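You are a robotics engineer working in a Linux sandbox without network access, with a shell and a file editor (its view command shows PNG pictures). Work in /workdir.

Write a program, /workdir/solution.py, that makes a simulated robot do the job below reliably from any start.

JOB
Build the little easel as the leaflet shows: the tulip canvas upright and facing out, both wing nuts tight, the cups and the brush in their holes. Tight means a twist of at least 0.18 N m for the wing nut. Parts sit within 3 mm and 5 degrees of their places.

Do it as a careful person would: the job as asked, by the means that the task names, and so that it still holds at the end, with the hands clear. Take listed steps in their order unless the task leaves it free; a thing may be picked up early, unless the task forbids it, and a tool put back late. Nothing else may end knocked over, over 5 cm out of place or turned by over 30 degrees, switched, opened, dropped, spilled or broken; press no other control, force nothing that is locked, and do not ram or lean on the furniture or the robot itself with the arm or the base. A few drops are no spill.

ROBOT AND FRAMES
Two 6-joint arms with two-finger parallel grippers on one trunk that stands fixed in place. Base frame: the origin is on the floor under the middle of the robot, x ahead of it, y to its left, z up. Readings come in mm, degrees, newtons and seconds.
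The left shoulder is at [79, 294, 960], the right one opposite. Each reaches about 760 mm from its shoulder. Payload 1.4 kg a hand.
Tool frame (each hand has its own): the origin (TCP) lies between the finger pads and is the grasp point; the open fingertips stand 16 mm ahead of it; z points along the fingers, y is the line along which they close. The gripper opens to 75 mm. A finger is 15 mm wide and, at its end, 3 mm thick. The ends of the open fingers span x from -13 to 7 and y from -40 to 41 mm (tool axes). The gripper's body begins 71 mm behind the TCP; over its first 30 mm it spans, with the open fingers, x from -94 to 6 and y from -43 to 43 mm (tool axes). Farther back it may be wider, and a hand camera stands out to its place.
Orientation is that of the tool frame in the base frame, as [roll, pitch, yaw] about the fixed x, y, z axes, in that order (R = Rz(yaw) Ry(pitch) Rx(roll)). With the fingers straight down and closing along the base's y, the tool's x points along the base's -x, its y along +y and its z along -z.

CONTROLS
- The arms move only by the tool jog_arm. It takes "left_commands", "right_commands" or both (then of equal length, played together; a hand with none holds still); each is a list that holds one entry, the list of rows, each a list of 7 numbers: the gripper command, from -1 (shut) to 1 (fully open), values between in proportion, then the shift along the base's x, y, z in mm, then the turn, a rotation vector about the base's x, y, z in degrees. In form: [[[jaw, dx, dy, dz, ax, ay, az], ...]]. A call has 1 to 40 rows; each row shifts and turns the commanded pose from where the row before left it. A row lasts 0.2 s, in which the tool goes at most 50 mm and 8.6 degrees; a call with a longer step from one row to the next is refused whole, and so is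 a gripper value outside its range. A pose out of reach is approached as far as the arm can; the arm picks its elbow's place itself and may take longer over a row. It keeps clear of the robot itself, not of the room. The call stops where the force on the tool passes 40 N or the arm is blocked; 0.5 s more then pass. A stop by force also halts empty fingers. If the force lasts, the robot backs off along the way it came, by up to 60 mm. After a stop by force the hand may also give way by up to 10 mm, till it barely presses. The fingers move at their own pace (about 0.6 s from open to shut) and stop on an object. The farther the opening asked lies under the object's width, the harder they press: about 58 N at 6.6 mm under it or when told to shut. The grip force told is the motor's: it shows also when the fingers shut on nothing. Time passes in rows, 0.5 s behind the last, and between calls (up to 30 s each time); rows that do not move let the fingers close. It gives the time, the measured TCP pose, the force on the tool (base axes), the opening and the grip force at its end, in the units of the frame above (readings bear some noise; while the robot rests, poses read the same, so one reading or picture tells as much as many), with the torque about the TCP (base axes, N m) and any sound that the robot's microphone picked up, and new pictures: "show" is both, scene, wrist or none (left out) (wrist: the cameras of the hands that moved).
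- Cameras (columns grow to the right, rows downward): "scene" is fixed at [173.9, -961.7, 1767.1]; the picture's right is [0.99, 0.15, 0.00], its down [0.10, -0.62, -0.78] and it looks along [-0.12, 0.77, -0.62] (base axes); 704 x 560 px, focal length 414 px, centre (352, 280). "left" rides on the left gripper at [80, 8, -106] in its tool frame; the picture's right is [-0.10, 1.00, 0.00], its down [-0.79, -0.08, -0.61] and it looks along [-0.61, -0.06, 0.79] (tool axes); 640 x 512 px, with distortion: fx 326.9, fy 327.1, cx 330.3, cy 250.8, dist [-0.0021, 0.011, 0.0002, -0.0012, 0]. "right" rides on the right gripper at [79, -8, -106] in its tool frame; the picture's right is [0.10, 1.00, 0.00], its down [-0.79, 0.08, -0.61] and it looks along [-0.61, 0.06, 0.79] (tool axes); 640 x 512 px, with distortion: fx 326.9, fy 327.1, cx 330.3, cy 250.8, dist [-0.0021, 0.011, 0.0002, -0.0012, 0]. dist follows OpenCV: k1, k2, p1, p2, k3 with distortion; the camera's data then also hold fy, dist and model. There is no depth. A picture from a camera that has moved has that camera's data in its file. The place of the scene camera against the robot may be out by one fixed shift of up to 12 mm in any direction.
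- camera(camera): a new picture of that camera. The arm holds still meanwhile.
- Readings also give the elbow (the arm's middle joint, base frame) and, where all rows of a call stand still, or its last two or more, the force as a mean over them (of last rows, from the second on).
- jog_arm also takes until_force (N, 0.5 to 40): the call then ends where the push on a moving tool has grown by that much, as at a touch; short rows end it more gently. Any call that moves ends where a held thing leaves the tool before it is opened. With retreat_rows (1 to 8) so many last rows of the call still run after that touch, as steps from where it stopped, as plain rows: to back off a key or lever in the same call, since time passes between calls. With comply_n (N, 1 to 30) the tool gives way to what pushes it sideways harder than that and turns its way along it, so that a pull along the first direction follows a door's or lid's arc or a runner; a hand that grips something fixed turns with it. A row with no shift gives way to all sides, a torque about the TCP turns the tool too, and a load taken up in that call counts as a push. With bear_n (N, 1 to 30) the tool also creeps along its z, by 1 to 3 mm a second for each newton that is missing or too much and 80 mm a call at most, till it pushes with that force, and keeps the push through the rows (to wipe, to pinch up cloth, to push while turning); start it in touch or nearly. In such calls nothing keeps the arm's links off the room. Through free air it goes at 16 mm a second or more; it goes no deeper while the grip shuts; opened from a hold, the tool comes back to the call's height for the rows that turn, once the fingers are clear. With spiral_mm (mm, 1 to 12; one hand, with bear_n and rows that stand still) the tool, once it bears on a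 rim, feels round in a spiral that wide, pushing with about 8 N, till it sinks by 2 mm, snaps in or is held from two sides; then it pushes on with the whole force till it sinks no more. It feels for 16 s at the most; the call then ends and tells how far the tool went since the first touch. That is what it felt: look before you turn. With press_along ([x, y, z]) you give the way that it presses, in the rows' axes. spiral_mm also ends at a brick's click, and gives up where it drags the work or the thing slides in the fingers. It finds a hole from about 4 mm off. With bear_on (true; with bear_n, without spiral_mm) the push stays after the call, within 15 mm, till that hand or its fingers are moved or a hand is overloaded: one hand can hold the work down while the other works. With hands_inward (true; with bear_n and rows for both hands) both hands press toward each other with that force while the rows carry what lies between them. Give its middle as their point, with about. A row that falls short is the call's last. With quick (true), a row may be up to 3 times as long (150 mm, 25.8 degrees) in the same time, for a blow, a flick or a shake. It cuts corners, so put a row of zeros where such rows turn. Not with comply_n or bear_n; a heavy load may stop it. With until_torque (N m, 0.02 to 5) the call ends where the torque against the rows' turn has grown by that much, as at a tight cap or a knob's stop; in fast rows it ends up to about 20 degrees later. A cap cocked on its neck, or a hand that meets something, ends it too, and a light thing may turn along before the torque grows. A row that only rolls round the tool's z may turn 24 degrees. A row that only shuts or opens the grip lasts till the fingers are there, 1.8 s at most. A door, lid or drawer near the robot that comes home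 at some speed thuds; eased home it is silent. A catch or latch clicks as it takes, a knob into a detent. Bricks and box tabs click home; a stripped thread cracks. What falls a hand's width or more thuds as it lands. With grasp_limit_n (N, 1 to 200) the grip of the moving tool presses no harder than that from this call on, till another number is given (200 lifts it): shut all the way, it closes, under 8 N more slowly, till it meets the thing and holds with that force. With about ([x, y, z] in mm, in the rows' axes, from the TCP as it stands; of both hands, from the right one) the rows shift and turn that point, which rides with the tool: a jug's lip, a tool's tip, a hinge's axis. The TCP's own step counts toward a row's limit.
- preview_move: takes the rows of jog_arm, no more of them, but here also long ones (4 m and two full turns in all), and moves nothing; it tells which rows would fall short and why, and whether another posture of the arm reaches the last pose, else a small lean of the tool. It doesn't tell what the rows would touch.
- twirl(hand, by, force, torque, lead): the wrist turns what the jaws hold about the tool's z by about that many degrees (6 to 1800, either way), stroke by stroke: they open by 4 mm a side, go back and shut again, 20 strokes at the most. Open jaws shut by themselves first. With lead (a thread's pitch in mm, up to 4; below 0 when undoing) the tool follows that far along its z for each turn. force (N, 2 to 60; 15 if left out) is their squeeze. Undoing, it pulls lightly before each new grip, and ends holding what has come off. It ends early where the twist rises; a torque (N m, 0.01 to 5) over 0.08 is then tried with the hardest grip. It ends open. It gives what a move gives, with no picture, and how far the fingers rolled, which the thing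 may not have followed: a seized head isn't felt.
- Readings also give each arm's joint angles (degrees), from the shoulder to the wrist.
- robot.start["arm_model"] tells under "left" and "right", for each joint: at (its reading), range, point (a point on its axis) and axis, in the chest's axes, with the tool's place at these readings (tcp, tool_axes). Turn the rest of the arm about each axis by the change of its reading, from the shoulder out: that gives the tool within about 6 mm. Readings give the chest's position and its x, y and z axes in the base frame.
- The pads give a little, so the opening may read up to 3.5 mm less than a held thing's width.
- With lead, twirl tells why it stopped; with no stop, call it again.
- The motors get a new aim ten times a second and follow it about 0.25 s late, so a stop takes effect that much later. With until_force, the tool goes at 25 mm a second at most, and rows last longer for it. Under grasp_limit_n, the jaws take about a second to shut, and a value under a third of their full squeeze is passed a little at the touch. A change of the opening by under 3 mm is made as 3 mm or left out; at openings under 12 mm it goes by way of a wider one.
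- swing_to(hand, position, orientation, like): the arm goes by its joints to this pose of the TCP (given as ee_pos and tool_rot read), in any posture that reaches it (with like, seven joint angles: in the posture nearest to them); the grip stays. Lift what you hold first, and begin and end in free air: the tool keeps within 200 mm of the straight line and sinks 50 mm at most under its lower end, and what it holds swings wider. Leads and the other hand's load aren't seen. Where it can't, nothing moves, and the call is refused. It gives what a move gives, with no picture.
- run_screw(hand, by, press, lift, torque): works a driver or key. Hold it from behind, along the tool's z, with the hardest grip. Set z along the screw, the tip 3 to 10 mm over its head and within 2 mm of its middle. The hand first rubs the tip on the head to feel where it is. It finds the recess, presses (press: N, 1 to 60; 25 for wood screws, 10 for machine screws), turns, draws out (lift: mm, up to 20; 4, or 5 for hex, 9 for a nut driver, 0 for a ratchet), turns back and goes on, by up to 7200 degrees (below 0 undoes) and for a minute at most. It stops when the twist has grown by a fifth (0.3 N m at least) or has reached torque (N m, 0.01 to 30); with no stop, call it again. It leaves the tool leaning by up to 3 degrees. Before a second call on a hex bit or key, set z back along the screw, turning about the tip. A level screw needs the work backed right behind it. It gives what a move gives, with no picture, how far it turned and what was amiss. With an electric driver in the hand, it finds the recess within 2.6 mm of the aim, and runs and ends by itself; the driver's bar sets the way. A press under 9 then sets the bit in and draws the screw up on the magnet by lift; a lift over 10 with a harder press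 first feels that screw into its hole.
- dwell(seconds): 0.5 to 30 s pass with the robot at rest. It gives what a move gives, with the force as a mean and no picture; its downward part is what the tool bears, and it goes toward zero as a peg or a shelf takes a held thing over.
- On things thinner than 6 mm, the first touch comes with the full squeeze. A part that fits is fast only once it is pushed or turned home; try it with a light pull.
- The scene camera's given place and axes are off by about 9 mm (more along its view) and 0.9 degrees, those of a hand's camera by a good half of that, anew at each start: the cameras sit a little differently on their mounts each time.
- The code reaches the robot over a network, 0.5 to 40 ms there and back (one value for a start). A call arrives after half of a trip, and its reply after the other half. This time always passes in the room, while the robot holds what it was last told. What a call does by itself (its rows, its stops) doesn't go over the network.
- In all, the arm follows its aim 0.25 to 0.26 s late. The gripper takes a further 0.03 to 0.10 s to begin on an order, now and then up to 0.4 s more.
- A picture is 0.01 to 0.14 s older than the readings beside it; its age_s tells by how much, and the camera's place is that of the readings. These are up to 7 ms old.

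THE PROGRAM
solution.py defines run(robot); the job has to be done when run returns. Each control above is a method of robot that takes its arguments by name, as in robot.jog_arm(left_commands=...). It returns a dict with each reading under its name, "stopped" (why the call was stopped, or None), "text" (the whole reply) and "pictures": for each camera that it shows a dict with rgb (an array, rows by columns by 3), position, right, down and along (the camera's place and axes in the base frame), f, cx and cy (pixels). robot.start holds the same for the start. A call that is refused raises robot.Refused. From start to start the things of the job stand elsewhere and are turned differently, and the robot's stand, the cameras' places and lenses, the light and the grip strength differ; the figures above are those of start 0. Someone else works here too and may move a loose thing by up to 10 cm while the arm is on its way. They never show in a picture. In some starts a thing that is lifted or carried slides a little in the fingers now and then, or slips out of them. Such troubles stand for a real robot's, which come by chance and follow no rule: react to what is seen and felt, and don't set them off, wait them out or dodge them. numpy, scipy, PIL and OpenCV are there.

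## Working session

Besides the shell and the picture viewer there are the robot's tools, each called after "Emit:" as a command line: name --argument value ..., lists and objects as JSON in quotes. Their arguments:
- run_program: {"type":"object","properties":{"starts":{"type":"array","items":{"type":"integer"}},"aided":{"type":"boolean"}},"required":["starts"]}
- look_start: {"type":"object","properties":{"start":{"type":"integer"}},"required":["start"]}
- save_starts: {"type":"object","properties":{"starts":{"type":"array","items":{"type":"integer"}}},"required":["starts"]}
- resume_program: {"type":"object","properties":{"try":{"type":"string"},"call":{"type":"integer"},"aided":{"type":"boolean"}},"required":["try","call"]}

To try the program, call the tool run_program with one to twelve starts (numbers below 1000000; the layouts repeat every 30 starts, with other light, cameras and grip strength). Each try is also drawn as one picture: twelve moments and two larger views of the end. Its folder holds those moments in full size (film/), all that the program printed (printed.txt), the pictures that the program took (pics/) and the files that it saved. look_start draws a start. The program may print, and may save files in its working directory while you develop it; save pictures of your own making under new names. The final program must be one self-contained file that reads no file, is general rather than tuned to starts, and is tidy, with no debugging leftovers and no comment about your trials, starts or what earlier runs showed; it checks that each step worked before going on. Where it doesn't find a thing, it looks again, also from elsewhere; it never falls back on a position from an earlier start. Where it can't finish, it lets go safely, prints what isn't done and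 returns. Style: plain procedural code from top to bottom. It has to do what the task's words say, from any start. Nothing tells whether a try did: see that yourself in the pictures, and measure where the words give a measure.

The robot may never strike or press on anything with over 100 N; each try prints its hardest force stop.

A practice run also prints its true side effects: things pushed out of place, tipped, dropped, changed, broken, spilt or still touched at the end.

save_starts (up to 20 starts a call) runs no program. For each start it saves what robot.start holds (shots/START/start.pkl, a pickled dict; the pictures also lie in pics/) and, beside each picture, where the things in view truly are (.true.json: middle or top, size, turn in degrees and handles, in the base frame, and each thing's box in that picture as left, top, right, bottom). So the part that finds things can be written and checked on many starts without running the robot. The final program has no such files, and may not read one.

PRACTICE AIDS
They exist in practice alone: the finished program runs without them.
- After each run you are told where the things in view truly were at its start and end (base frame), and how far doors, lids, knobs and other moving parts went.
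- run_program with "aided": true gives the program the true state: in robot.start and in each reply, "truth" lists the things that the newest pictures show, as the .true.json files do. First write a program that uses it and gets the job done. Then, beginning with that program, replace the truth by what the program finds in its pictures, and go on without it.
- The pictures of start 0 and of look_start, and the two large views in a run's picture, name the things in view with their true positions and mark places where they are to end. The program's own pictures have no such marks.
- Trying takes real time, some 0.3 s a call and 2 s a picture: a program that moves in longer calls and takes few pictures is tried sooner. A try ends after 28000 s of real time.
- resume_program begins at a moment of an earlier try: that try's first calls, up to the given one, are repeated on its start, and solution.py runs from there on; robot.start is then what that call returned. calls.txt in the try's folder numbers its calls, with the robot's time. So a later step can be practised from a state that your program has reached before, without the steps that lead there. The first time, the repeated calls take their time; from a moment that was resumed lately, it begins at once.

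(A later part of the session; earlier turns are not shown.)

```bash
cd /workdir && wc -l src/*.py && tail -70 runs/051_start264/log.txt | cut -c1-220
```

```text
   253 src/ctl.py
    28 src/dev0.py
    29 src/dev1.py
    65 src/dev2.py
    20 src/dev3.py
     9 src/dev4.py
    45 src/devlog.py
   296 src/find.py
   398 src/job.py
   190 src/kin.py
    63 src/models.py
    64 src/parts.py
   140 src/plan.py
    20 src/t1.py
    59 src/t2.py
    24 src/t3.py
    16 src/t4.py
     7 src/t5.py
    33 src/t6.py
    53 src/t7.py
    26 src/t8.py
    28 src/t9.py
   262 src/vis.py
  1159 src/work.py
  3287 total
[340]   fit peg 2 n 162 sup 0.62 [ 0.05 -0.1  -1.54  0.05  0.02  0.19]
[340]   fit peg 2 n 157 sup 0.14 [-2.42 -9.24  0.31  0.   -0.    0.8 ]
[340]   fit peg 2 n 157 sup 0.14 [ 0.36 -0.48  0.03  0.   -0.    0.7 ]
[340]   fit peg 2 n 151 sup 0.28 [ 2.27  2.63 -0.08 -0.09 -0.05 22.25]
[340]   fit peg 2 n 151 sup 0.31 [-0.51  0.12 -0.06  0.   -0.04  3.14]
[340]   fit peg 2 n 146 sup 0.25 [ 6.04 -2.46  0.08 -0.06  0.05 25.83]
[340]   fit peg 2 n 159 sup 0.15 [-4.91 -0.23 -0.38 -0.01  0.01  9.34]
[340] locate peg 2 [0.9  1.17] [0.9 0.6] [0.62 0.88] [0.25 1.17]
[340] === MOVE peg 2 left 26.17 -16 [378.21 248.52]
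[342]   fit peg 2 n 0 sup 0.0 [-0.  0.  0. -0.  0.  0.]
[342]   fit peg 2 n 0 sup 0.0 [-0.  0.  0. -0.  0.  0.]
[343]   fit peg 2 n 0 sup 0.0 [-0.  0.  0. -0.  0.  0.]
[344] TROUBLE the peg 2 is not where it was 
[347]   fit peg 2 n 156 sup 0.88 [-2.02 -1.83 -0.82  0.03  0.05  0.  ]
[347]   fit peg 2 n 156 sup 0.88 [-0.03 -0.04 -0.75  0.02  0.05  0.  ]
[347]   fit peg 2 n 156 sup 0.88 [ 2.39  0.91 -0.7   0.03  0.04  2.81]
[347]   fit peg 2 n 156 sup 0.88 [ 0.03  0.03 -0.75  0.03  0.05  0.08]
[347]   fit peg 2 n 163 sup 0.18 [ 3.62  2.56  0.13  0.   -0.02 16.59]
[347]   fit peg 2 n 162 sup 0.22 [ 0.02  0.42  0.01  0.01 -0.02  7.41]
[347]   fit peg 2 n 163 sup 0.61 [ 2.37 -0.29 -0.42  0.03  0.02  2.86]
[347]   fit peg 2 n 163 sup 0.61 [ 0.02 -0.06 -0.45  0.03  0.02  0.36]
[347]   fit peg 2 n 158 sup 0.22 [-4.94 -6.74 -0.22 -0.   -0.    0.48]
[347]   fit peg 2 n 158 sup 0.22 [-0.12 -0.29 -0.02 -0.   -0.    0.69]
[347]   fit peg 2 n 131 sup 0.48 [ 0.9   3.93  0.11  0.   -0.09 -0.78]
[347]   fit peg 2 n 99 sup 0.47 [-0.03  6.15 -0.13 -0.   -0.1   0.28]
[347]   fit peg 2 n 93 sup 0.18 [ 0.91  6.53  0.12 -0.   -0.01  1.5 ]
[347]   fit peg 2 n 93 sup 0.19 [ 0.02  0.32  0.01 -0.   -0.01 -0.18]
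[347]   fit peg 2 n 90 sup 0.34 [  5.84 -13.25  -0.02  -0.01   0.     1.94]
[347]   fit peg 2 n 121 sup 0.24 [ -0.26 -12.69  -0.38   0.06   0.     5.35]
[347]   fit peg 2 n 50 sup 0.09 [ 5.08 -8.97  0.03  0.    0.    1.66]
[347]   fit peg 2 n 60 sup 0.05 [ 2.07 -3.6   0.03 -0.   -0.    0.27]
[347]   fit peg 2 n 0 sup 0.0 [-0.48 -3.02 -1.44 -0.7   0.05  0.13]
[347]   fit peg 2 n 0 sup 0.0 [ 0.31 -1.2  -0.64 -0.29 -0.08  0.  ]
[347]   fit peg 2 n 0 sup 0.0 [ 0.36 -2.95 -1.53 -0.69 -0.12  0.06]
[347]   fit peg 2 n 0 sup 0.0 [ 0.27 -0.29 -0.18 -0.07 -0.06 -0.02]
[347] locate peg 2 [0.88 1.43] [0.88 0.6 ] [0.61 1.01] [0.22 1.43]
[347] === MOVE peg 2 left 26.81 0.0 [475.29 426.13]
[349]   fit peg 2 n 0 sup 0.0 [-0. -0.  0.  0.  0. -0.]
[349]   fit peg 2 n 0 sup 0.0 [-0. -0.  0.  0.  0. -0.]
[350]   fit peg 2 n 0 sup 0.0 [-0. -0.  0.  0.  0. -0.]
[351] TROUBLE the peg 2 is not where it was 
[354]   fit peg 2 n 145 sup 0.86 [ 1.58  2.6  -0.61  0.03 -0.02 -0.55]
[354]   fit peg 2 n 145 sup 0.86 [ 0.    0.02 -0.57  0.03 -0.02 -0.02]
[354]   fit peg 2 n 145 sup 0.87 [-0.01 -0.44 -0.56  0.03 -0.02  2.24]
[354]   fit peg 2 n 145 sup 0.86 [-0.    0.01 -0.56  0.03 -0.02  0.09]
[354]   fit peg 2 n 156 sup 0.56 [0.87 6.67 0.11 0.03 0.01 3.59]
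[354]   fit peg 2 n 156 sup 0.56 [-0.01  0.07  0.23  0.03  0.01  0.11]
[354]   fit peg 2 n 144 sup 0.66 [-0.02 -1.27 -0.53  0.03  0.    2.26]
[354]   fit peg 2 n 144 sup 0.67 [ 0.01 -0.05 -0.58  0.03  0.    0.13]
[354]   fit peg 2 n 156 sup 0.33 [-1.63  5.7   0.02  0.    0.01  1.2 ]
[354]   fit peg 2 n 156 sup 0.33 [-0.05  0.02  0.14  0.    0.01  0.33]
[354]   fit peg 2 n 46 sup 0.51 [ 4.95 -0.12 -0.13  0.01 -0.01  2.72]
[354]   fit peg 2 n 45 sup 0.55 [ 0.49  0.05 -0.05  0.01 -0.01  0.23]
[354]   fit peg 2 n 53 sup 0.58 [-4.2  -2.21  0.08 -0.02 -0.01 -5.55]
[354]   fit peg 2 n 84 sup 0.62 [-0.52  1.35  0.01  0.   -0.   -4.  ]
[354]   fit peg 2 n 0 sup 0.0 [-1.69  3.78 -1.7   0.81  0.23 -0.3 ]
[354]   fit peg 2 n 0 sup 0.0 [ 0.01  0.51 -0.29  0.11 -0.01 -0.02]
[354]   fit peg 2 n 0 sup 0.0 [-3.47  2.5  -0.49  0.47  0.56 -0.46]
[354]   fit peg 2 n 0 sup 0.0 [ 0.01  0.51 -0.29  0.12 -0.01 -0.02]
[354]   fit peg 2 n 155 sup 0.37 [-0.99  1.13 -0.07 -0.01  0.    7.88]
[354]   fit peg 2 n 155 sup 0.38 [ 0.09  0.15 -0.05  0.01  0.01  0.47]
[354]   fit peg 2 n 127 sup 0.35 [ 2.31  2.96 -0.02 -0.02  0.04 16.49]
[354]   fit peg 2 n 132 sup 0.36 [-1.04  0.16 -0.   -0.01  0.    4.4 ]
[354] locate peg 2 [0.86 1.36] [0.86 0.6 ] [0.56 1.36] [0.67 1.  ]
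[354] === MOVE peg 2 left 28.19 8 [518.53 405.84]
[356]   fit peg 2 n 0 sup 0.0 [-0. -0.  0.  0.  0.  0.]
[356]   fit peg 2 n 0 sup 0.0 [-0. -0.  0.  0.  0.  0.]
[357]   fit peg 2 n 0 sup 0.0 [-0. -0.  0.  0.  0.  0.]
[358] TROUBLE the peg 2 is not where it was 
[360] END 3 802.1 159.05
```

```bash
cd /workdir && grep -n "=== MOVE\|TROUBLE\|locate\|DONE\|lost" runs/051_start264/log.txt | cut -c1-170 | tail -50; grep -n "^def " src/work.py | tr '\n' ' ' | cut -c1-4000
```

```text
435:[44] locate crossbar [0.85 1.56] [0.85 1.56] [0.85 1.29] [0.85 1.29]
496:[44] locate stand [0.94 1.  ] [0.95 0.79] [0.94 0.8 ] [0.95 0.6 ]
558:[44] locate cup 1 [0.91 1.2 ] [0.91 1.2 ] [0.9  1.17] [0.9  1.17]
619:[44] locate cup 2 [0.9  1.17] [0.9  1.17] [0.22 0.6 ] [0.19 0.65]
680:[44] locate peg 1 [0.85 1.34] [0.83 0.91] [0.74 0.63] [0.6  0.85]
741:[44] locate peg 2 [0.83 0.91] [0.74 0.63] [0.57 0.91] [0.46 0.57]
832:[44] locate nut 1 [0.67 1.22] [0.65 1.22] [0.63 1.15] [0.49 1.15]
923:[44] locate nut 2 [0.63 1.15] [0.49 1.15] [0.43 1.15]
928:[44] === MOVE clamp left 7.84 0.0 [437.4  367.37]
936:[61] === MOVE cup 1 right 5.79 0.0 [ 373.12 -414.54]
944:[77] === MOVE nut 1 right 6.54 0.0 [ 432.14 -371.22]
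958:[105] TROUBLE the base slipped out of the fingers 
981:[109] locate base [1.   1.15] [1.   0.94] [1.   0.91] [1.   0.88]
1075:[200] === MOVE peg 2 left 13.33 0.0 [413.32 202.89]
1078:[205] TROUBLE the peg 2 is not where it was 
1097:[208] locate peg 2 [0.94 1.26] [0.94 0.6 ] [0.71 0.91] [0.37 1.26]
1098:[208] === MOVE peg 2 left 15.75 0.0 [438.64 223.98]
1102:[212] TROUBLE the peg 2 is not where it was 
1125:[215] locate peg 2 [0.83 1.13] [0.84 0.6 ] [0.65 0.83] [0.29 1.13]
1126:[215] === MOVE peg 1 left 16.53 16 [364.7  230.49]
1155:[238] locate peg 1 [0.83 1.44] [0.82 0.6 ] [0.61 1.04] [0.35 1.44]
1219:[290] === MOVE peg 2 left 14.02 0.0 [406.47 199.94]
1223:[295] TROUBLE the peg 2 is not where it was 
1242:[298] locate peg 2 [0.9  1.21] [0.9 0.6] [0.69 0.81] [0.17 1.21]
1243:[298] === MOVE peg 2 left 16.9 0.0 [364.7  230.49]
1247:[302] TROUBLE the peg 2 is not where it was 
1270:[305] locate peg 2 [0.94 1.53] [0.94 0.6 ] [0.72 1.07] [0.4  1.53]
1271:[305] === MOVE peg 2 left 18.55 -16 [343.03 224.65]
1275:[309] TROUBLE the peg 2 is not where it was 
1294:[312] locate peg 2 [0.81 1.34] [0.81 0.6 ] [0.57 1.34] [0.68 0.94]
1295:[312] === MOVE peg 2 left 20.11 0.0 [406.7 200.6]
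1299:[316] TROUBLE the peg 2 is not where it was 
1322:[319] locate peg 2 [0.92 0.96] [0.92 0.6 ] [0.69 1.09] [0.24 0.96]
1323:[319] === MOVE peg 2 left 21.94 -8 [394.91 235.72]
1327:[323] TROUBLE the peg 2 is not where it was 
1350:[326] locate peg 2 [0.91 0.89] [0.92 0.6 ] [0.7  1.03] [0.27 0.89]
1351:[326] === MOVE peg 2 left 23.52 -16 [369.55 245.9 ]
1355:[330] TROUBLE the peg 2 is not where it was 
1378:[333] locate peg 2 [0.89 1.6 ] [0.89 0.6 ] [0.61 1.12] [0.3 1.6]
1379:[333] === MOVE peg 2 left 24.01 8 [351.26 200.03]
1383:[337] TROUBLE the peg 2 is not where it was 
1398:[340] locate peg 2 [0.9  1.17] [0.9 0.6] [0.62 0.88] [0.25 1.17]
1399:[340] === MOVE peg 2 left 26.17 -16 [378.21 248.52]
1403:[344] TROUBLE the peg 2 is not where it was 
1426:[347] locate peg 2 [0.88 1.43] [0.88 0.6 ] [0.61 1.01] [0.22 1.43]
1427:[347] === MOVE peg 2 left 26.81 0.0 [475.29 426.13]
1431:[351] TROUBLE the peg 2 is not where it was 
1454:[354] locate peg 2 [0.86 1.36] [0.86 0.6 ] [0.56 1.36] [0.67 1.  ]
1455:[354] === MOVE peg 2 left 28.19 8 [518.53 405.84]
1459:[358] TROUBLE the peg 2 is not where it was 
5:def load_of(hand): 13:def travel(hand, T, width=None): 38:def posture(hand, x, y, z, yaw, pitch): 43:def park(hand): 49:def effort(hand, poses, width, boxes, least=2.0): 63:def firmness(pose, shifts, turns): 69:def in_front(view, name): 78:def sight(view, name, reach=0, slack=4.0, rise=1.0): 105:def lookouts(hand, point, distance, boxes, count=500): 114:def look_at(hand, name, distance): 125:def study_base(hand, count): 148:def grip_poses(kind): 152:def wide(kind, askew=0.0): 158:def way_up(kind, T, askew): 167:def both_hands(function, *arguments): 171:def distrust(hand, T): 176:def pick_costs(hand, kind, poses, boxes, askew=0.0): 197:def place_costs(hand, step, things): 211:def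 grip_costs(kind, boxes): 219:def own_costs(kind): 224:def built(count): 229:def easel(pose): 234:def scene_at(site, step): 242:def last_step(kind): 246:def free_spots(kind, boxes, count=160): 258:def next_move(name, step, things, keep_off=()): 298:def neighbours(points, *but): 304:def plan_move(name, step, keep_off=(), waiting=()): 325:def fingers_behind(hand, point, ahead, top, boxes, count): 351:def pushes(kind, pose, boxes, tries): 386:def plan_push(name): 404:def make_room(name, keep_off): 412:def any_move(names, step, keep_off=()): 434:def retreat(hand, distance=HOVER): 445:def close_look(move, up, width): 469:def push(move): 484:def grasp(move): 511:def pick(move): 521:def let_go(hand): 527:def put_down(hand, pose): 545:def easel_parts(step): 562:def around(view): 573:def slop(C, point): 581:def edge_info(view, model, C, others): 590:def watch(step, goal): 625:def see_base(view, reach=5): 636:def follow_base(views, reach=5): 648:def see_mate(view, step, others): 658:def known_about(T, shifts, turns): 664:def evidence(result, prior, hold, spread, least=0): 670:def see_held(view, others): 693:def line_up(step, hands): 739:def ramp(keys): 745:def leaning(step, goal, signs): 768:def height_of(step, goal): 775:def way_in(step, goal, height): 780:def turned(T, point, turns): 785:def relax(hand): 792:def press_home(step, goal, hands): 815:def centre_home(step, goal, hands): 832:def caught(step, goal, hands): 839:def drop_home(step, goal, hands): 852:def twist_in(step, goal, hands): 868:def enter(step, goal, signs): 880:def insert(step, goal, hands): 904:def bring(step, goal): 915:def see_fitted(view, name, step, least=0.56): 932:def stands_straight(name): 938:def is_there(name, step): 951:def pinch_costs(hand, step, things, least=2): 966:def pinch(hand, end, width): 975:def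 pinch_home(name, step): 1010:def wrench_costs(hand, step, things, least=2, ends=np.arange(0, 360, 15), span=90): 1022:def reach_nut(name, step, ends, span): 1036:def note_nut(name, pose): 1040:def see_nut(hand, name, sure=0.62): 1055:def grip_nut(hand, name, grip, yaw): 1063:def free_nut(hand, name, grip, start, then=()): 1072:def twist_on(hand): 1080:def run_down(name, step): 1103:def tighten(name, step): 1129:def screw_down(name, step): 1142:def step(kind, place, lead, hover, tips=((0, 0, 0),), out=UP, force=(2.5, 5, 10), sense=1, bite=3.2, finish=press_home, 
```

```bash
cd /workdir && cat src/job.py
```

```text
# ---------------------------------------------------------------- sliding the base to where all steps are within reach

RIM = np.array([(x, y, -18) for x in np.linspace(-120, 120, 25) for y in np.linspace(-75, 75, 16) if abs(x) == 120 or abs(y) == 75])


def base_room(poses, thing):
    """How near the base comes to the thing in each of the poses."""
    return room(apply(poses, RIM), np.full(len(RIM), 5.0), boxes_of(thing['model'], thing['pose']))


def room_to_stay(poses, stay):
    """How near the base comes, in each of the poses, to the things that stay where they are; -1 off the table."""
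    free = np.min([base_room(poses, S['things'][name]) for name in stay], 0)
    return np.where(on_table(apply(poses, RIM * [0.85, 0.8, 1]), 0).all(1), free, -1)


def step_cost(site, step):
    """How awkward the step is with the base at that site."""
    things, kind = scene_at(site, step), step['kind']
    cost = both_hands(place_costs, step, things)[0]
    poses = np.array([thing['pose'] for thing in S['things'].values() if thing['kind'] == kind])
    if kind in STORED and len(poses):
        return min((both_hands(pick_costs, kind, poses, scenery(things))[0] + cost[:, None]).min((0, 2)).max(), cost.min() + 15)
    if kind == 'peg' and np.isfinite(cost.min()):
        beside = [scene_at(site @ shift(x, y), step) for x, y in ((6, 0), (-6, 0), (0, 6), (0, -6))]
        cost += 4 * sum(np.isinf(both_hands(pinch_costs, step, scene, 4)[0].min()) for scene in beside)
    return cost.min()


def site_cost(site):
    """How awkward the remaining steps are with the base at that site; for the second peg it may be slid once more."""
    total, steps = 0, sorted(STEPS[S['done']:], key=lambda step: step['kind'] != 'peg')
    for step in steps:
        total += min(step_cost(site, step), 40 if step is last_step('peg') and step is not STEPS[S['done']] else np.inf)
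        if np.isinf(total):
            break
    return total


def fixtures():
    return [name for name, thing in S['things'].items() if thing['kind'] in HOLDERS + STORED]


def choose_site():
    """Settles on the pose for the base that best weighs easy steps against a long slide."""
    W, stay = S['things']['base']['pose'], fixtures()
    x, y, yaw = np.array(list(itertools.product((385, 392, 400, 415, 430), range(-220, 221, 10), range(-110, -69, 5)))).T
    sites = np.concatenate([[W], shift(x, y, W[2, 3]) @ rz(yaw)])
    cost = norm(gap(W, sites)[:, :2]) / 60 + np.abs(gap(W, sites)[:, 5]) / 40 + (3 + S['done']) * (np.arange(len(sites)) > 0)
    cost += ((sites[:, 0, 3] - 410) / 25) ** 2 + (sites[:, 1, 3] / 150) ** 2 + (wrap(yaw_of(sites) + 90) / 20) ** 2
    cost[1:] += np.where(room_to_stay(sites[1:], stay) > 9, 0, np.inf)
    cost += 3 * np.sum([base_room(sites, thing) < 8 for thing in without('base', *stay).values()], 0)
    cost += sum(9 * np.exp(-norm(gap(site, sites)) / 20) for site in S['shunned'])
    tried = {}
    while np.isfinite(cost.min()) and sum(total < 68 for total in tried.values()) < 8 - len(tried) / 15:
        k = cost.argmin()
        tried[k], cost[k] = cost[k] + site_cost(sites[k]), np.inf
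        cost += 1.5 * (norm(gap(sites[k], sites)) < 25)
    log('sites', *['%s %.0f: %.1f' % (sites[k][:2, 3].round(), yaw_of(sites[k]), tried[k]) for k in tried])
    for k in sorted(tried, key=tried.get)[:4]:
        tried[k] += 3 * sum(np.isinf(site_cost(sites[k] @ shift(x, y))) for x, y in ((4, 4), (-4, -4), (4, -4), (-4, 4)) if k > 0)
        if tried[k] == min(tried.values()):
            break
    if np.isinf(min(tried.values(), default=np.inf)):
        raise Trouble('there is no room to build the easel')
    S['site'] = sites[min(tried, key=tried.get)]
    return True


def slides(start, site, count=600):
    """Ways to slide the base to the site, each turning it mostly at one place, and their lengths."""
    chance, way = np.random.default_rng(0), gap(start, site)
    paths, lengths = [], []
    for k in range(count):
        turn = way[5] - 360 * np.sign(way[5]) * (abs(way[5]) > 120 and k % 2)
        via = way[:2] * chance.uniform() + chance.normal(0, 60, 2) * chance.uniform() * (k > 1)
        first, second = np.sort(chance.uniform(-0.7, 1.7, 2).clip(0, 1))
        keys = np.array([(0, 0, 0), (*via, turn * first), (*via, turn * second), (*way[:2], turn)])
        gone = np.concatenate([[0], np.cumsum(norm(np.diff(keys, axis=0) * [1, 1, 2]) + 1e-6)])
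        paths.append(nudged(start, np.column_stack([np.interp(np.linspace(0, gone[-1], 31), gone, key) for key in keys.T])))
        lengths.append(gone[-1])
    return np.array(paths), np.array(lengths)


def holds(path, things):
    """The moves, each with one grip, that take the base along the path; None if a stretch is out of reach."""
    cost, T = both_hands(pick_costs, 'base', path, scenery(things))
    cost, moves, first = cost + grip_costs('base', boxes_of(S['things']['base']['model'], np.eye(4))[1:]), [], 0
    while first < len(path) - 1:
        worst = np.maximum.accumulate(cost[:, first:], 1)
        gain = np.arange(worst.shape[1])[:, None] * 6.0 / len(path) - worst - 50 * (np.arange(worst.shape[1]) == 0)[:, None]
        gain[:, -1] += 2
        side, count, grip = np.unravel_index(gain.argmax(), gain.shape)
        if count == 0:
            return None
        moves.append(dict(name='base', hand=list(SIDE)[side], grip=KINDS['base']['grips'][grip], T=T[side, first, grip], askew=0.0,
                          path=path[first:first + count + 1], cost=2 + worst[side, count, grip]))
        first += count
    return moves


def plan_slide(stay):
    """The path for the base, the parts that lie in its way, and the first move along it."""
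    W = S['things']['base']['pose']
    paths, lengths = slides(W, S['site'])
    poses, loose = paths.reshape(-1, 4, 4), list(without('base', *stay))
    free = room_to_stay(poses, stay).reshape(len(paths), -1)
    free = (free - np.minimum(free[:, :1] - 7, 0) * np.linspace(1, 0, free.shape[1])).min(1)
    near = np.array([base_room(poses, S['things'][name]).reshape(len(paths), -1) for name in loose])
    hit = (near < np.minimum(near[:, :, :1] - 2, 10)).any(2).T
    cost = np.where(free > 4, lengths / 100 + 20 / np.maximum(free, 1) + 3 * hit.sum(1), np.inf)
    plans = []
    for k in np.argsort(cost)[:40]:
        if np.isinf(cost[k]) or len(plans) > 3:
            break
        blockers = [name for name, touched in zip(loose, hit[k]) if touched]
        moves = holds(paths[k], without('base', *blockers))
        plans += [(cost[k] + sum(move['cost'] for move in moves), paths[k], blockers, moves)] if moves else []
    if not plans:
        S.update(shunned=S['shunned'] + [S['site']], prepared=0)
        raise Trouble('the base cannot be slid to a place within reach')
    cost, path, blockers, moves = min(plans, key=lambda plan: plan[0])
    log('slide plan', cost, path[[0, 15, -1], :2, 3].ravel(), blockers, [(move['hand'], len(move['path']), round(move['cost'], 1)) for move in moves])
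    return path, blockers, moves[0]


def slide(move):
    """Grips the wall between the cup holes and slides the base along the move's path."""
    hand = move['hand']
    grasp(move)
    held = S['held']
    poses = move['path'] @ inv(held['pose'])
    poses = frame(np.linspace(1, 0, len(poses))[:, None] * gap(poses[0], tool(hand))[:3]) @ poses
    forces = 3.5 * unit(np.diff(poses[:, :3, 3], axis=0))
    drive(hand, poses[1:], forces, PAD[:3, 3], (12, 4))
    force, lead = forces[-1], 0.0
    for _ in range(6):
        off, turn = off_by(hand, poses[-1], PAD[:3, 3]) * [1, 1, 0], gap(poses[-1], tool(hand))[5]
        log('  trailing', off, turn, force)
        if norm(off) < 2.2 and abs(turn) < 1.5:
            break
        force, lead = force - 0.13 * off, np.clip(lead - 0.7 * turn, -5, 5)
        force *= min(8 / norm(force), 1)
        drive(hand, [turned(poses[-1], PAD[:3, 3], lead * UP)] * 3, force, PAD[:3, 3], (6, 2))
    held['weight'] = 0
    relax(hand)
    pose = tool(hand) @ held['pose']
    log('slid', gap(move['path'][-1], pose))
    S['held'], S['things']['base'] = None, easel(shift(*pose[:2, 3], move['path'][0, 2, 3]) @ rz(yaw_of(pose)))
    set_grip(hand, wide('base'))
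    retreat(hand)
    if not follow_base([look(hand)], 20):
        S['doubts'].add('base')
    if norm(off) > 12:
        S.update(shunned=S['shunned'] + [S['site']], prepared=0)
        raise Trouble('the base would not slide')


def carry_out(move):
    """Makes a planned move of a part from one place on the table to another."""
    log('=== MOVE', move['name'], move['hand'], move['cost'], move['askew'], move['spot'][:2, 3] if 'spot' in move else move.get('path', [None])[-1])
    if np.isinf(move['cost']):
        raise Trouble('the ' + move['name'] + ' is out of reach')
    if 'motion' in move:
        return push(move)
    pick(move)
    put_down(move['hand'], move['spot'])
    if move['askew']:
        S['doubts'].add(move['name'])


def at_site():
    way = gap(S['things']['base']['pose'], S['site'])
    return norm(way[:2]) < 9 and abs(way[5]) < 4


def place_base():
    """Clears the way for the base and slides it on towards its site. True once it is there."""
    stay = fixtures()
    while not at_site():
        path, blockers, first = plan_slide(stay)
        if not blockers:
            slide(first)
            return False
        swept = [box for pose in path[::2] for box in boxes_of(BASE, pose)]
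        swept += [(T, low - 8, high + 8) for T, low, high in swept]
        for name in blockers:
            move = any_move([name], None, swept)
            if np.isfinite(move['cost']):
                carry_out(move)
                return False
        stay += blockers
    if np.isinf(site_cost(S['things']['base']['pose'])):
        S['shunned'].append(S['site'])
        return not choose_site()
    S['home'] = S['things']['base']['pose']
    return True


def tidy_up():
    """Moves one part that would be out of reach once the easel has grown. True if there is none."""
    for name, thing in without('base').items():
        kind = thing['kind']
        if kind not in HOLDERS + STORED:
            then = scene_at(S['site'], last_step(kind))
            now, later = (both_hands(pick_costs, kind, thing['pose'][None], scenery(dict(then, base=base)))[0] + own_costs(kind)
                          for base in (S['things']['base'], then['base']))
            in_line = np.abs(apply(inv(S['site']) @ thing['pose'], thing['model']['points'])[:, 0]).min() < 220
            if later.min() > now.min() + 2 or np.isinf(later.min()) and in_line:
                move = any_move([name], None)
                if np.isfinite(move['cost']):
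                    carry_out(move)
                    return False
    return True


def learn_site():
    """Looks at the base from several sides, so that the arms are best known where they will work."""
    S['marks'].append(S['things']['base']['pose'])
    for hand in SIDE:
        park(OTHER[hand])
        study_base(hand, 3)
    S['site'] = S['things']['base']['pose']
    return True


# ---------------------------------------------------------------- the job

def build(step):
    """Makes the next move for this step."""
    S['site'] = S['things']['base']['pose']
    names = [name for name, thing in S['things'].items() if step['kind'] in thing['kind']]
    move = any_move(names, step)
    if 'goal' not in move or np.isinf(move['cost']):
        return carry_out(move)
    log('=== FIT', move['name'], move['hand'], move['cost'])
    pick(move)
    before = S['failed']
    S['failed'] = before + [move, dict(move, T=S['site'] @ move['goal'] @ move['grip']['pose'])]
    hands = bring(step, move['goal'])
    checkpoint(goal=move['goal'], hands=hands)
    S['held']['fitting'] = True
    insert(step, move['goal'], hands)
    S['failed'] = before
    release(step, move['goal'])


def release(step, goal):
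    """Lets go of the part in the easel, and notes it as still to be checked."""
    hand = S['held']['hand']
    seat = frame(step['out'] * height_of(step, goal) * (step['kind'] in ('peg', 'nut'))) @ goal
    if step['kind'] == 'canvas':
        set_grip(hand, opening(hand) + 8)
    relax(hand)
    held = let_go(hand)
    S['things'][held['name']] = dict(new_thing(held['kind'], S['things']['base']['pose'] @ seat), seat=seat, by=hand)
    S['unchecked'] = held['name']
    retreat(hand)


def in_the_way(name, step):
    """The part that leaves the hands no room to press the peg home, or None."""
    near = [None] + [other for _, other in neighbours([S['things'][name]['pose'][:3, 3]], name)]
    return next((other for k, other in enumerate(near) if np.isfinite(both_hands(pinch_costs, step, without(*near[:k + 1]))[0].min())), None)


def check(step):
    """Counts the step as done if its part is seen in its place; else the part has to be sought."""
    name, before = S['unchecked'], S['things']['base']['pose']
    if S['riding']:
        S['things'][name], S['riding'] = dict(S['riding'], pose=before @ S['riding']['seat']), None
        S['things']['base'] = easel(before)
    blocker = step['kind'] == 'peg' and in_the_way(name, step)
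    if blocker:
        return carry_out(any_move([blocker], None))
    there = screw_down(name, step) if step['kind'] == 'nut' else is_there(name, step)
    log_truth(name)
    if there and step['kind'] == 'peg' and not pinch_home(name, step):
        raise Trouble('the ' + name + ' would not go home')
    if not there:
        hunt('base')
        if norm(gap(before, S['things']['base']['pose'])) > 7:
            raise Trouble('the easel has been moved')
    S['unchecked'] = None
    if not there:
        S['doubts'].add(name)
        raise Trouble('the ' + name + ' did not stay in its place')
    del S['things'][name]
    S.update(done=S['done'] + 1, failed=[])
    S['things']['base'] = easel(S['things']['base']['pose'])


def resting_place(held):
    """Where the held part can be put down with the grip that it has: where it was taken or, failing that, on a free spot."""
    hand, kind, boxes = held['hand'], held['kind'], scenery(S['things'])
    spots = free_spots(kind, boxes + boxes_of(built(len(STEPS)), S['site']))
    poses = np.concatenate([held['source'] @ KINDS[kind]['same'], spots])
    cost = effort(hand, shift(z=np.array([[0], [HOVER]])) @ poses @ inv(held['pose']), min(opening(hand) + 10, 75), boxes, 1.5)
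    cost[len(poses) - len(spots):] += 30 if kind in STORED else 4
    return poses[cost.argmin()]


def draw_out(step):
    """Draws the held part back from its place. A peg that has gone in is let go instead, since it would take the easel along."""
    held, W = S['held'], S['things']['base']['pose']
    hand, peg = held['hand'], held['kind'] == 'peg'
    goal = min(step['goal'] @ KINDS[held['kind']]['same'], key=lambda goal: norm(gap(W @ goal, tool(hand) @ held['pose'])[3:]))
    S['goal'][hand], depth = tool(hand), step['lead'] - height_of(step, goal)
    if not (peg and depth > 4):
        glide(hand, frame(W[:3, :3] @ step['out'] * max(depth + 12, 0)) @ tool(hand), 4)
    if peg and depth > 0 and not (follow_base([look(hand)], 20) and height_of(step, goal) > step['lead'] + 2):
        release(step, goal)


def free_hands():
    """Puts down what a hand still holds and draws both hands back from the work."""
    held = S['held']
    if held and held.pop('fitting', False):
        draw_out(STEPS[S['done']])
    if S['held'] and held['kind'] == 'base':
        S['things']['base'] = easel(tool(held['hand']) @ let_go(held['hand'])['pose'])
        S['doubts'].add('base')
    for hand in SIDE:
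        if tool(hand)[2, 3] < TABLE + 230:
            S['lag'][hand] = np.zeros(6)
            retreat(hand, 30)
    if S['held']:
        park(OTHER[held['hand']])
        put_down(held['hand'], resting_place(held))
    S['upset'] = False


def has_strayed():
    """True if the easel has been pushed far from its site, or to where a step can't be done."""
    W = S['things']['base']['pose']
    return norm(gap(S['home'], W) * [1, 1, 0, 0, 0, 2]) > 35 or np.isinf(site_cost(W))


def prepare_anew():
    """Has the site settled again; a part that is still to be checked counts as one with the easel meanwhile."""
    S['prepared'] = 0
    if S['unchecked'] in S['things']:
        S['riding'] = S['things'].pop(S['unchecked'])
        S['things']['base'] = easel(S['things']['base']['pose'])


PREPARATIONS = (choose_site, place_base, learn_site, tidy_up)


def work_on(troubled):
    """Does the one thing that is due next."""
    if S['upset']:
        free_hands()
    elif S['doubts']:
        hunt(min(S['doubts']))
    elif S['prepared'] > 1 and (troubled or not S['unchecked']) and has_strayed():
        prepare_anew()
    elif S['prepared'] < len(PREPARATIONS):
        S['prepared'] += PREPARATIONS[S['prepared']]()
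    elif S['unchecked']:
        check(STEPS[S['done']])
    else:
        build(STEPS[S['done']])


def finish_step():
    """Works till one more step is done, and sorts out whatever goes wrong on the way."""
    done, troubles = S['done'], []
    while S['done'] == done:
        try:
            checkpoint()
            work_on(any(troubles))
            troubles.append(None)
        except Exception as trouble:
            log('TROUBLE', trouble, '' if isinstance(trouble, Trouble) else __import__('traceback').format_exc())
            S['upset'] = True
            troubles.append(Trouble(trouble))
        if len(troubles) > 70 or sum(map(bool, troubles)) > 9:
            raise next(filter(None, troubles[::-1]), Trouble('the parts keep getting in each other\'s way'))


def run(robot):
    begin(robot)
    try:
        survey()
        while S['done'] < len(STEPS):
            finish_step()
        print('The easel is built.')
    except Trouble as trouble:
        print('Stopped because', trouble, '- still to be fitted:', ', '.join(step['kind'] for step in STEPS[S['done']:]))
        with contextlib.suppress(Trouble):
            free_hands()
    for hand in SIDE:
        with contextlib.suppress(Trouble):
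            park(hand)
    log_end()
```

```bash
cd /workdir && cat src/find.py
```

```text
# ---------------------------------------------------------------- finding things

CELL = 2.0
GRID = np.stack(np.meshgrid(np.arange(100, 860, CELL), np.arange(-820, 840, CELL), [TABLE], indexing='ij'), -1)[:, :, 0]
COARSE = cv2.resize(GRID, None, fx=1 / 5, fy=1 / 5)
# Each colour's log(red / green) and log(blue / green), less the table's, and how far each may stray from that.
TINTS = {'table': ((0, -0.05), (0.12, 0.3)), 'wood': ((0.4, -0.14), (0.17, 0.25)), 'dark': ((0.6, -0.12), (0.22, 0.3)),
         'brass': ((0.37, -0.7), (0.3, 0.45)), 'blue': ((-0.22, 0.6), (0.3, 0.35)), 'paper': ((0.25, 0.15), (0.2, 0.3)),
         'steel': ((0.3, 0.08), (0.17, 0.2)), 'red': ((1.0, -0.1), (0.55, 0.45))}


def likeness(view, *colours):
    """How much each pixel is of each of these colours."""
    level = np.log(cv2.GaussianBlur(np.float32(view['rgb']), (0, 0), 0.7) + 3)
    tint = level[..., ::2] - level[..., 1:2]
    green = tint[::3, ::3][(tint[::3, ::3] < [-0.02, -0.2]).all(-1) & (view['blocked'][::3, ::3] == 0)]
    tint -= np.median(green, 0) if len(green) > 300 else np.float32([-0.12, -0.41])
    away = [(tint - np.float32(TINTS[colour][0])) / np.float32(TINTS[colour][1]) for colour in colours]
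    return np.dstack([np.clip(1.5 - np.hypot(part[..., 0], part[..., 1]), 0, 1) for part in away])


def pixels(view, points, mask=None):
    """Where the points lie in the view, and how finely it shows a level face there; with a mask, zero on it and outside."""
    P = apply(inv(view['pose']), points)
    uv, shown = project(view, P), P[..., 2] > 40
    shown &= ~hidden(points.reshape(-1, 3), view['pose'][:3, 3], PLATFORM['solids'], 3).reshape(shown.shape)
    if mask is not None:
        shown &= (uv > 2).all(-1) & (uv < np.array(mask.shape[::-1]) - 3).all(-1) & (sample(mask, uv) == 0)
    return uv, shown * (view['pose'][2, 3] - points[..., 2]) * 300 ** 2 / norm(P) ** 3


def covered(view):
    """The pixels that the hand and the known things take up."""
    mask = view['blocked']
    for thing in S['things'].values():
        mask = cover(view, thing['model'], inv(view['pose']) @ thing['pose'], 2, mask)
    return mask


def from_above(views, colour, levels):
    """A map of the table: 1 where something of that colour stands between the levels, -1 where it is bare, 0 if unknown."""
    total, weights = 0, 0.02
    for view in views:
        layers = np.dstack([likeness(view, colour, 'table'), np.float32(covered(view) == 0)])
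        coarse = np.float32([np.dstack(pixels(view, COARSE + level * UP)) for level in levels])
        maps = [cv2.resize(rough, GRID.shape[1::-1]) for rough in coarse]
        found = np.array([cv2.remap(layers, np.ascontiguousarray(fine[..., :2]), None, cv2.INTER_LINEAR) for fine in maps])
        weight = maps[0][..., 2] * (found[..., 2].min(0) > 0.99)
        total, weights = total + weight * (found[..., 0].min(0) - found[..., 1].max(0)), weights + weight
    return total / weights


def find_table(views):
    """Notes the low and the high corner of the green table top."""
    green = cv2.blur(from_above(views, 'wood', [0]), (5, 5)) < -0.3
    labels = cv2.connectedComponents(cv2.morphologyEx(green.astype(np.uint8), cv2.MORPH_OPEN, np.ones((7, 7))))[1]
    sizes = np.bincount(labels.ravel()) * (np.arange(labels.max() + 1) > 0)
    S['table'] = np.percentile(GRID[sizes[labels] > sizes.max() / 10][:, :2], [0.2, 99.8], axis=0)


def on_table(points, margin):
    return ((points[..., :2] > S['table'][0] + margin) & (points[..., :2] < S['table'][1] - margin)).all(-1)


def footprint(model, pose, border):
    """A filter that answers to the model's outline from above, with bare table round it."""
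    bodies = [apply(pose, body['corners']) for body in model['solids']]
    bodies = [corners[:, 1::-1] / CELL for corners in bodies if corners[:, 2].min() < 15]
    half = int(np.abs(np.vstack(bodies)).max()) + border + 2
    inside = np.zeros((2 * half + 1,) * 2, np.uint8)
    for corners in bodies:
        cv2.fillConvexPoly(inside, cv2.convexHull(np.round((corners + half) * 8).astype(np.int32)), 1, shift=3)
    outside = cv2.dilate(inside, np.ones((2 * border + 1,) * 2)) - inside
    return np.float32(inside / inside.sum() - outside / outside.sum())


def centred(model, rest):
    """The resting pose, shifted so that the middle of what lies on the table is at the origin."""
    corners = apply(rest, np.vstack([body['corners'] for body in model['solids']]))
    low = corners[corners[:, 2] < 15]
    return frame(-(low.min(0) + low.max(0)) / 2 * [1, 1, 0]) @ rest


def guesses(views, kind, count):
    """The likeliest places of a thing of that kind, by its colour and its outline from above, each with its score."""
    model = KINDS[kind].get('sign', KINDS[kind]['model'])
    rest, seen = centred(model, KINDS[kind]['rest']), from_above(views, KINDS[kind]['colour'], KINDS[kind]['levels'])
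    best, yaws = np.zeros(seen.shape, np.float32), np.zeros(seen.shape)
    for yaw in range(0, 360, 5 if np.ptp(bounds(model)) > 60 else 15):
        score = cv2.filter2D(seen, -1, footprint(model, rz(yaw) @ rest, 3))
        yaws[score > best], best = yaw, np.maximum(score, best)
    best *= on_table(GRID, 10)
    for _ in range(count):
        cell = np.unravel_index(best.argmax(), best.shape)
        yield best[cell], [frame(GRID[cell]) @ rz(yaws[cell] + flip) @ rest for flip in ((0, 60, 120) if kind == 'nut' else (0, 180))]
        best[norm(GRID - GRID[cell]) < 20] = 0


def mouth_shown(view, pose):
    """Over 0 if the cup's end in view is as the pose has it, dark if open and bright if closed; 0 if no end shows."""
    eye = unit(apply(inv(pose), view['pose'][:3, 3]) - 21 * UP)
    side = apply(rz(np.arange(-50, 51, 10)), 16.5 * unit(eye * [1, 1, 0]) + 21 * UP)
    uv, weight = pixels(view, apply(pose, np.vstack([(0, 0, 42 * (eye[2] > 0)), side])), view['blocked'])
    blue = sample(np.float32(view['rgb'][..., 2]), uv)
    log('mouth', eye[2], blue[0] / np.median(blue[1:]), weight[0])
    return eye[2] * (0.4 * np.median(blue[1:]) - blue[0]) * (abs(eye[2]) > 0.35 and weight[0] > 0.4)


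def judge(views, name, reach):
    """Refines a thing's place in the views. Gives the share of its edges that they bear out."""
    thing = S['things'][name]
    results = [sight(view, name, reach, max(reach, 4)) for view in views]
    weights = np.array([r['count'] / norm(r['C'][:3, 3]) for r in results]) ** 2 + 1e-9
    trust = weights * np.array([r['support'] for r in results]) ** 6 + 1e-15
    thing['pose'] = nudged(thing['pose'], np.average([gap(thing['pose'], r['pose'])[[0, 1, 5]] for r in results], 0, trust))
    if thing['kind'] == 'tipped cup' and sum(mouth_shown(view, thing['pose']) for view in views) <= 0:
        return 0
    return np.average([r['support'] for r in results], 0, weights) * min(max(r['count'] for r in results) / 45, 1)


def locate(views, name, hints=(), least=0.85):
    """Searches the views for a thing, among all that is not known yet, and notes it if found. Gives the places that look like it."""
    kind, masks, found = name.split()[0], [covered(view) for view in views], []
    points, ways = KINDS[kind]['model']['points'], [kind] + ['tipped cup'] * (kind == 'cup' and len(hints) > 0)
    tries = [(0.3 if k else 0.6, [pose]) for k, pose in enumerate(hints)]
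    for k, (score, poses) in enumerate(tries + [guess for way in ways for guess in guesses(views, way, 5) if guess[0] > 0.42]):
        shown = [np.sqrt(pixels(view, apply(poses[0], points), mask)[1].clip(0)).sum() for view, mask in zip(views, masks)]
        best = [tinted(views[k]) for k in np.argsort(shown)[-3:]]
        for pose in poses:
            S['things'][name] = easel(pose) if kind == 'base' else new_thing(kind, pose)
            judge(best, name, np.clip(np.ptp(points, axis=0).max() / 12, 5, 30))
            support = judge(best, name, 2) * on_table(S['things'][name]['pose'][:3, 3], 0)
            thing = S['things'].pop(name)
            inside = room(apply(thing['pose'], fill(thing['model'], 8)[:, None, :3]), np.zeros(1), scenery(S['things'])) < 0
            if inside.mean() < 0.25 or k < len(hints):
                found.append((support + score / 3, support, score, thing))
    log('locate', name, *[np.array(f[1:3]) for f in sorted(found, key=lambda f: -f[0])[:4]])
    found.sort(key=lambda f: -f[0])
    S['things'].update([(name, thing) for total, support, score, thing in found if support > least - 0.35 and total > least][:1])
    return [apply(thing['pose'], points.mean(0)) for total, support, score, thing in found if score > 0.62]


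def learn_from_base(views):
    """Finds the base while the arms' errors are still unknown, and learns them from where each view shows it. True if found."""
    def fits(pose, reach):
        return [fit(view, BASE, best_shift(view, BASE, inv(view['pose']) @ pose, reach), [30, 30, 30, 8, 8, 8],
                    widths=(8, 6, 4, 2.5, 1.5, 1, 0.8)) for view in views]

    poses = [pose for _, pair in guesses(views, 'base', 2) for pose in pair]
    pose, results = max(((pose, fits(pose, 45)) for pose in poses), key=lambda p: sum(r['support'] ** 4 * r['count'] for r in p[1]))
    S['marks'] = [pose]
    for _ in range(3):
        good = [(view, r) for view, r in zip(views, results) if r['support'] > 0.75 and r['count'] > 100]
        log('base', S['marks'][0][:2, 3], yaw_of(S['marks'][0]), [(r['count'], round(r['support'], 2)) for r in results if r['count']])
        if not good:
            return False
        S['sights'] = []
        for view, result in good:
            note_sight(view, result, 0)
        calibrate()
        for view in views:
            view['pose'] = camera_pose(view['hand'], view['q'])
        results = fits(S['marks'][0], 8)
    S['things']['base'] = easel(S['marks'][0])
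    return True


SPOTS = GRID[30::8, ::8].reshape(-1, 3) + 8 * UP


def look_round(wanted, nearest):
    """Takes a view, from that distance or farther, of as much as it can of the spots of the table that are wanted."""
    options = []
    for hand in SIDE:
        for point, distance in zip(S['chance'].choice(SPOTS, 6, p=wanted / wanted.sum()), nearest + np.array([0, 0, 60, 60, 120, 180])):
            for T in lookouts(hand, point, distance, scenery(S['things']) + S['keep_off'])[:5]:
                view = dict(S['blank'][hand], pose=T @ S['mount'][hand])
                options.append((wanted @ np.minimum(pixels(view, SPOTS, covered(view))[1], (240 / nearest) ** 2), hand, T))
    for _, hand, T in sorted(options, key=lambda option: -option[0])[:5]:
        with contextlib.suppress(Trouble):
            park(OTHER[hand])
            travel(hand, T, 75)
            return [look(hand)]
    return []


def on_rack(kind):
    """The free places on the rack where a washer might lie or the brush might stand."""
    seats = [(x, y, 16) for x in (-10, 0, 10) for y in (-55, -100)] + [(x, y, 8) for x in (-15, -5, 5, 15) for y in (-32, -38, -72, -82, -116)]
    if kind == 'brush':
        return [S['things']['rack']['pose'] @ shift(z=4)]
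    taken = np.array([thing['pose'][:3, 3] for thing in S['things'].values()])
    return [pose for pose in S['things']['rack']['pose'] @ frame(seats) if norm(pose[:3, 3] - taken).min() > 18]


def hunt(name, views=()):
    """Looks for a thing till it is found: round where it was, wherever else it could lie, and closely at what is like it."""
    views, wanted, hints = list(views), on_table(SPOTS, 15) * np.clip(8 - SPOTS[:, 0] / 100, 1e-3, 1), []
    lost = S['things'].get(name)
    if lost:
        corners = apply(lost['pose'], np.vstack([body['corners'] for body in lost['model']['solids']]))
        if corners[:, 2].max() > TABLE + 20:
            for hand in SIDE:
                park(hand)
            S['keep_off'] = [(np.eye(4), corners.min(0) - [100, 100, 0], corners.max(0) + [100, 100, 0])]
        hints = [S['things'].pop(name)['pose']] + (on_rack(lost['kind']) if lost['kind'] in ('washer', 'brush') else [])
        wanted *= 0.01 + np.exp(-(norm((SPOTS - corners.mean(0))[:, :2]) / 90) ** 2)
    fresh, suspects, visited = views, [], [np.zeros(3)]
    for attempt in range(16):
        for some in ([views, fresh][:1 + (len(views) > len(fresh))] if fresh else []):
            suspects = (locate(some, name, hints, 0.85 - 0.011 * attempt) if name not in S['things'] else []) + suspects
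        if name in S['things']:
            S['things'][name]['hunted'] = True
            if name == 'canvas':
                turn_tulips_front(views, lost['pose'][:3, 1])
            S['doubts'].discard(name)
            S['keep_off'] = []
            return views
        for view in fresh:
            wanted *= np.exp(-2.5 * pixels(view, SPOTS, covered(view))[1].clip(0, 1))
        if suspects and 2 * len(visited) < attempt + 3:
            visited.append(min(suspects, key=lambda spot: (norm(spot - visited) < 25).sum()))
            fresh = look_round(np.exp(-norm(SPOTS - visited[-1]) / 15), 170)
        else:
            fresh = look_round(wanted, 220)
        views = views + fresh
    S['things'].update({name: lost} if lost else {})
    raise Trouble('the ' + name + ' was not found')


def turn_tulips_front(views, back=np.zeros(3)):
    """Gives the canvas the pose, of the two that its outline allows, that has the red of the tulips on its front.

    The way that its back faced before, if known, counts as well.
    """
    thing = S['things']['canvas']
    red = {-1: [0.05 * thing['pose'][:3, 1] @ back], 1: [0.0]}
    for view in views:
        side = int(np.sign(apply(inv(thing['pose']), view['pose'][:3, 3])[1]))
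        face = np.stack(np.meshgrid(np.arange(-60, 60, 2), [6 * side], np.arange(35, 80, 2)), -1).reshape(-1, 3)
        uv, weight = pixels(view, apply(thing['pose'], face), view['blocked'])
        red[side] += [sample(likeness(view, 'red')[..., 0], uv[weight > 0]).mean() - 0.02] if (weight > 0).mean() > 0.7 else []
    log('tulips', red)
    if sum(red[1]) > sum(red[-1]):
        thing['pose'] = thing['pose'] @ rz(180)


SURVEY = [(250, 440, 990, -70, 0), (400, 370, 1020, 5, 25), (300, 330, 1000, 0, 0), (300, 200, 990, -90, 0),
          (330, 110, 1000, -80, 22), (400, 110, 1020, -15, 25), (310, 100, 990, -20, 0)]
SOUGHT = ['leaflet', 'ledge', 'rack', 'clamp', 'upright 1', 'upright 2', 'crossbar', 'stand',
          'cup 1', 'cup 2', 'peg 1', 'peg 2', 'nut 1', 'nut 2']


def add_contents(name, views):
    """Adds the parts that a holder holds."""
    things = S['things']
    if name == 'stand':
        things['stand']['model'] = STAND
        things['canvas'] = new_thing('canvas', things['stand']['pose'] @ shift(z=5))
        turn_tulips_front(views)
    if name == 'rack':
        for part, seat in (('brush', (0, 0, 4)), ('washer 1', (0, -55, 16)), ('washer 2', (0, -100, 16))):
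            things[part] = new_thing(part.split()[0], things['rack']['pose'] @ shift(*seat))


def survey():
    """Learns the arms' errors and finds all that is on the table."""
    views = []
    park('right')
    for hand in SIDE:
        park(hand)
        find_camera(hand)
        for place in SURVEY:
            with contextlib.suppress(Trouble):
                travel(hand, posture(hand, *place))
                views.append(look(hand))
        park(hand)
    find_table(views)
    for _ in range(6):
        if learn_from_base(views):
            break
        views += look_round(on_table(SPOTS, 15) * 1.0, 300)
    else:
        raise Trouble('the base was not found')
    find_table(views)
    for name in SOUGHT:
        locate(views, name)
        if name in S['things']:
            add_contents(name, views)
    for name in SOUGHT:
        if name not in S['things']:
            views = hunt(name, views)
            add_contents(name, views)
    log('things', {name: np.round([*thing['pose'][:2, 3], yaw_of(thing['pose'])]).tolist() for name, thing in S['things'].items()}, S['table'])
```

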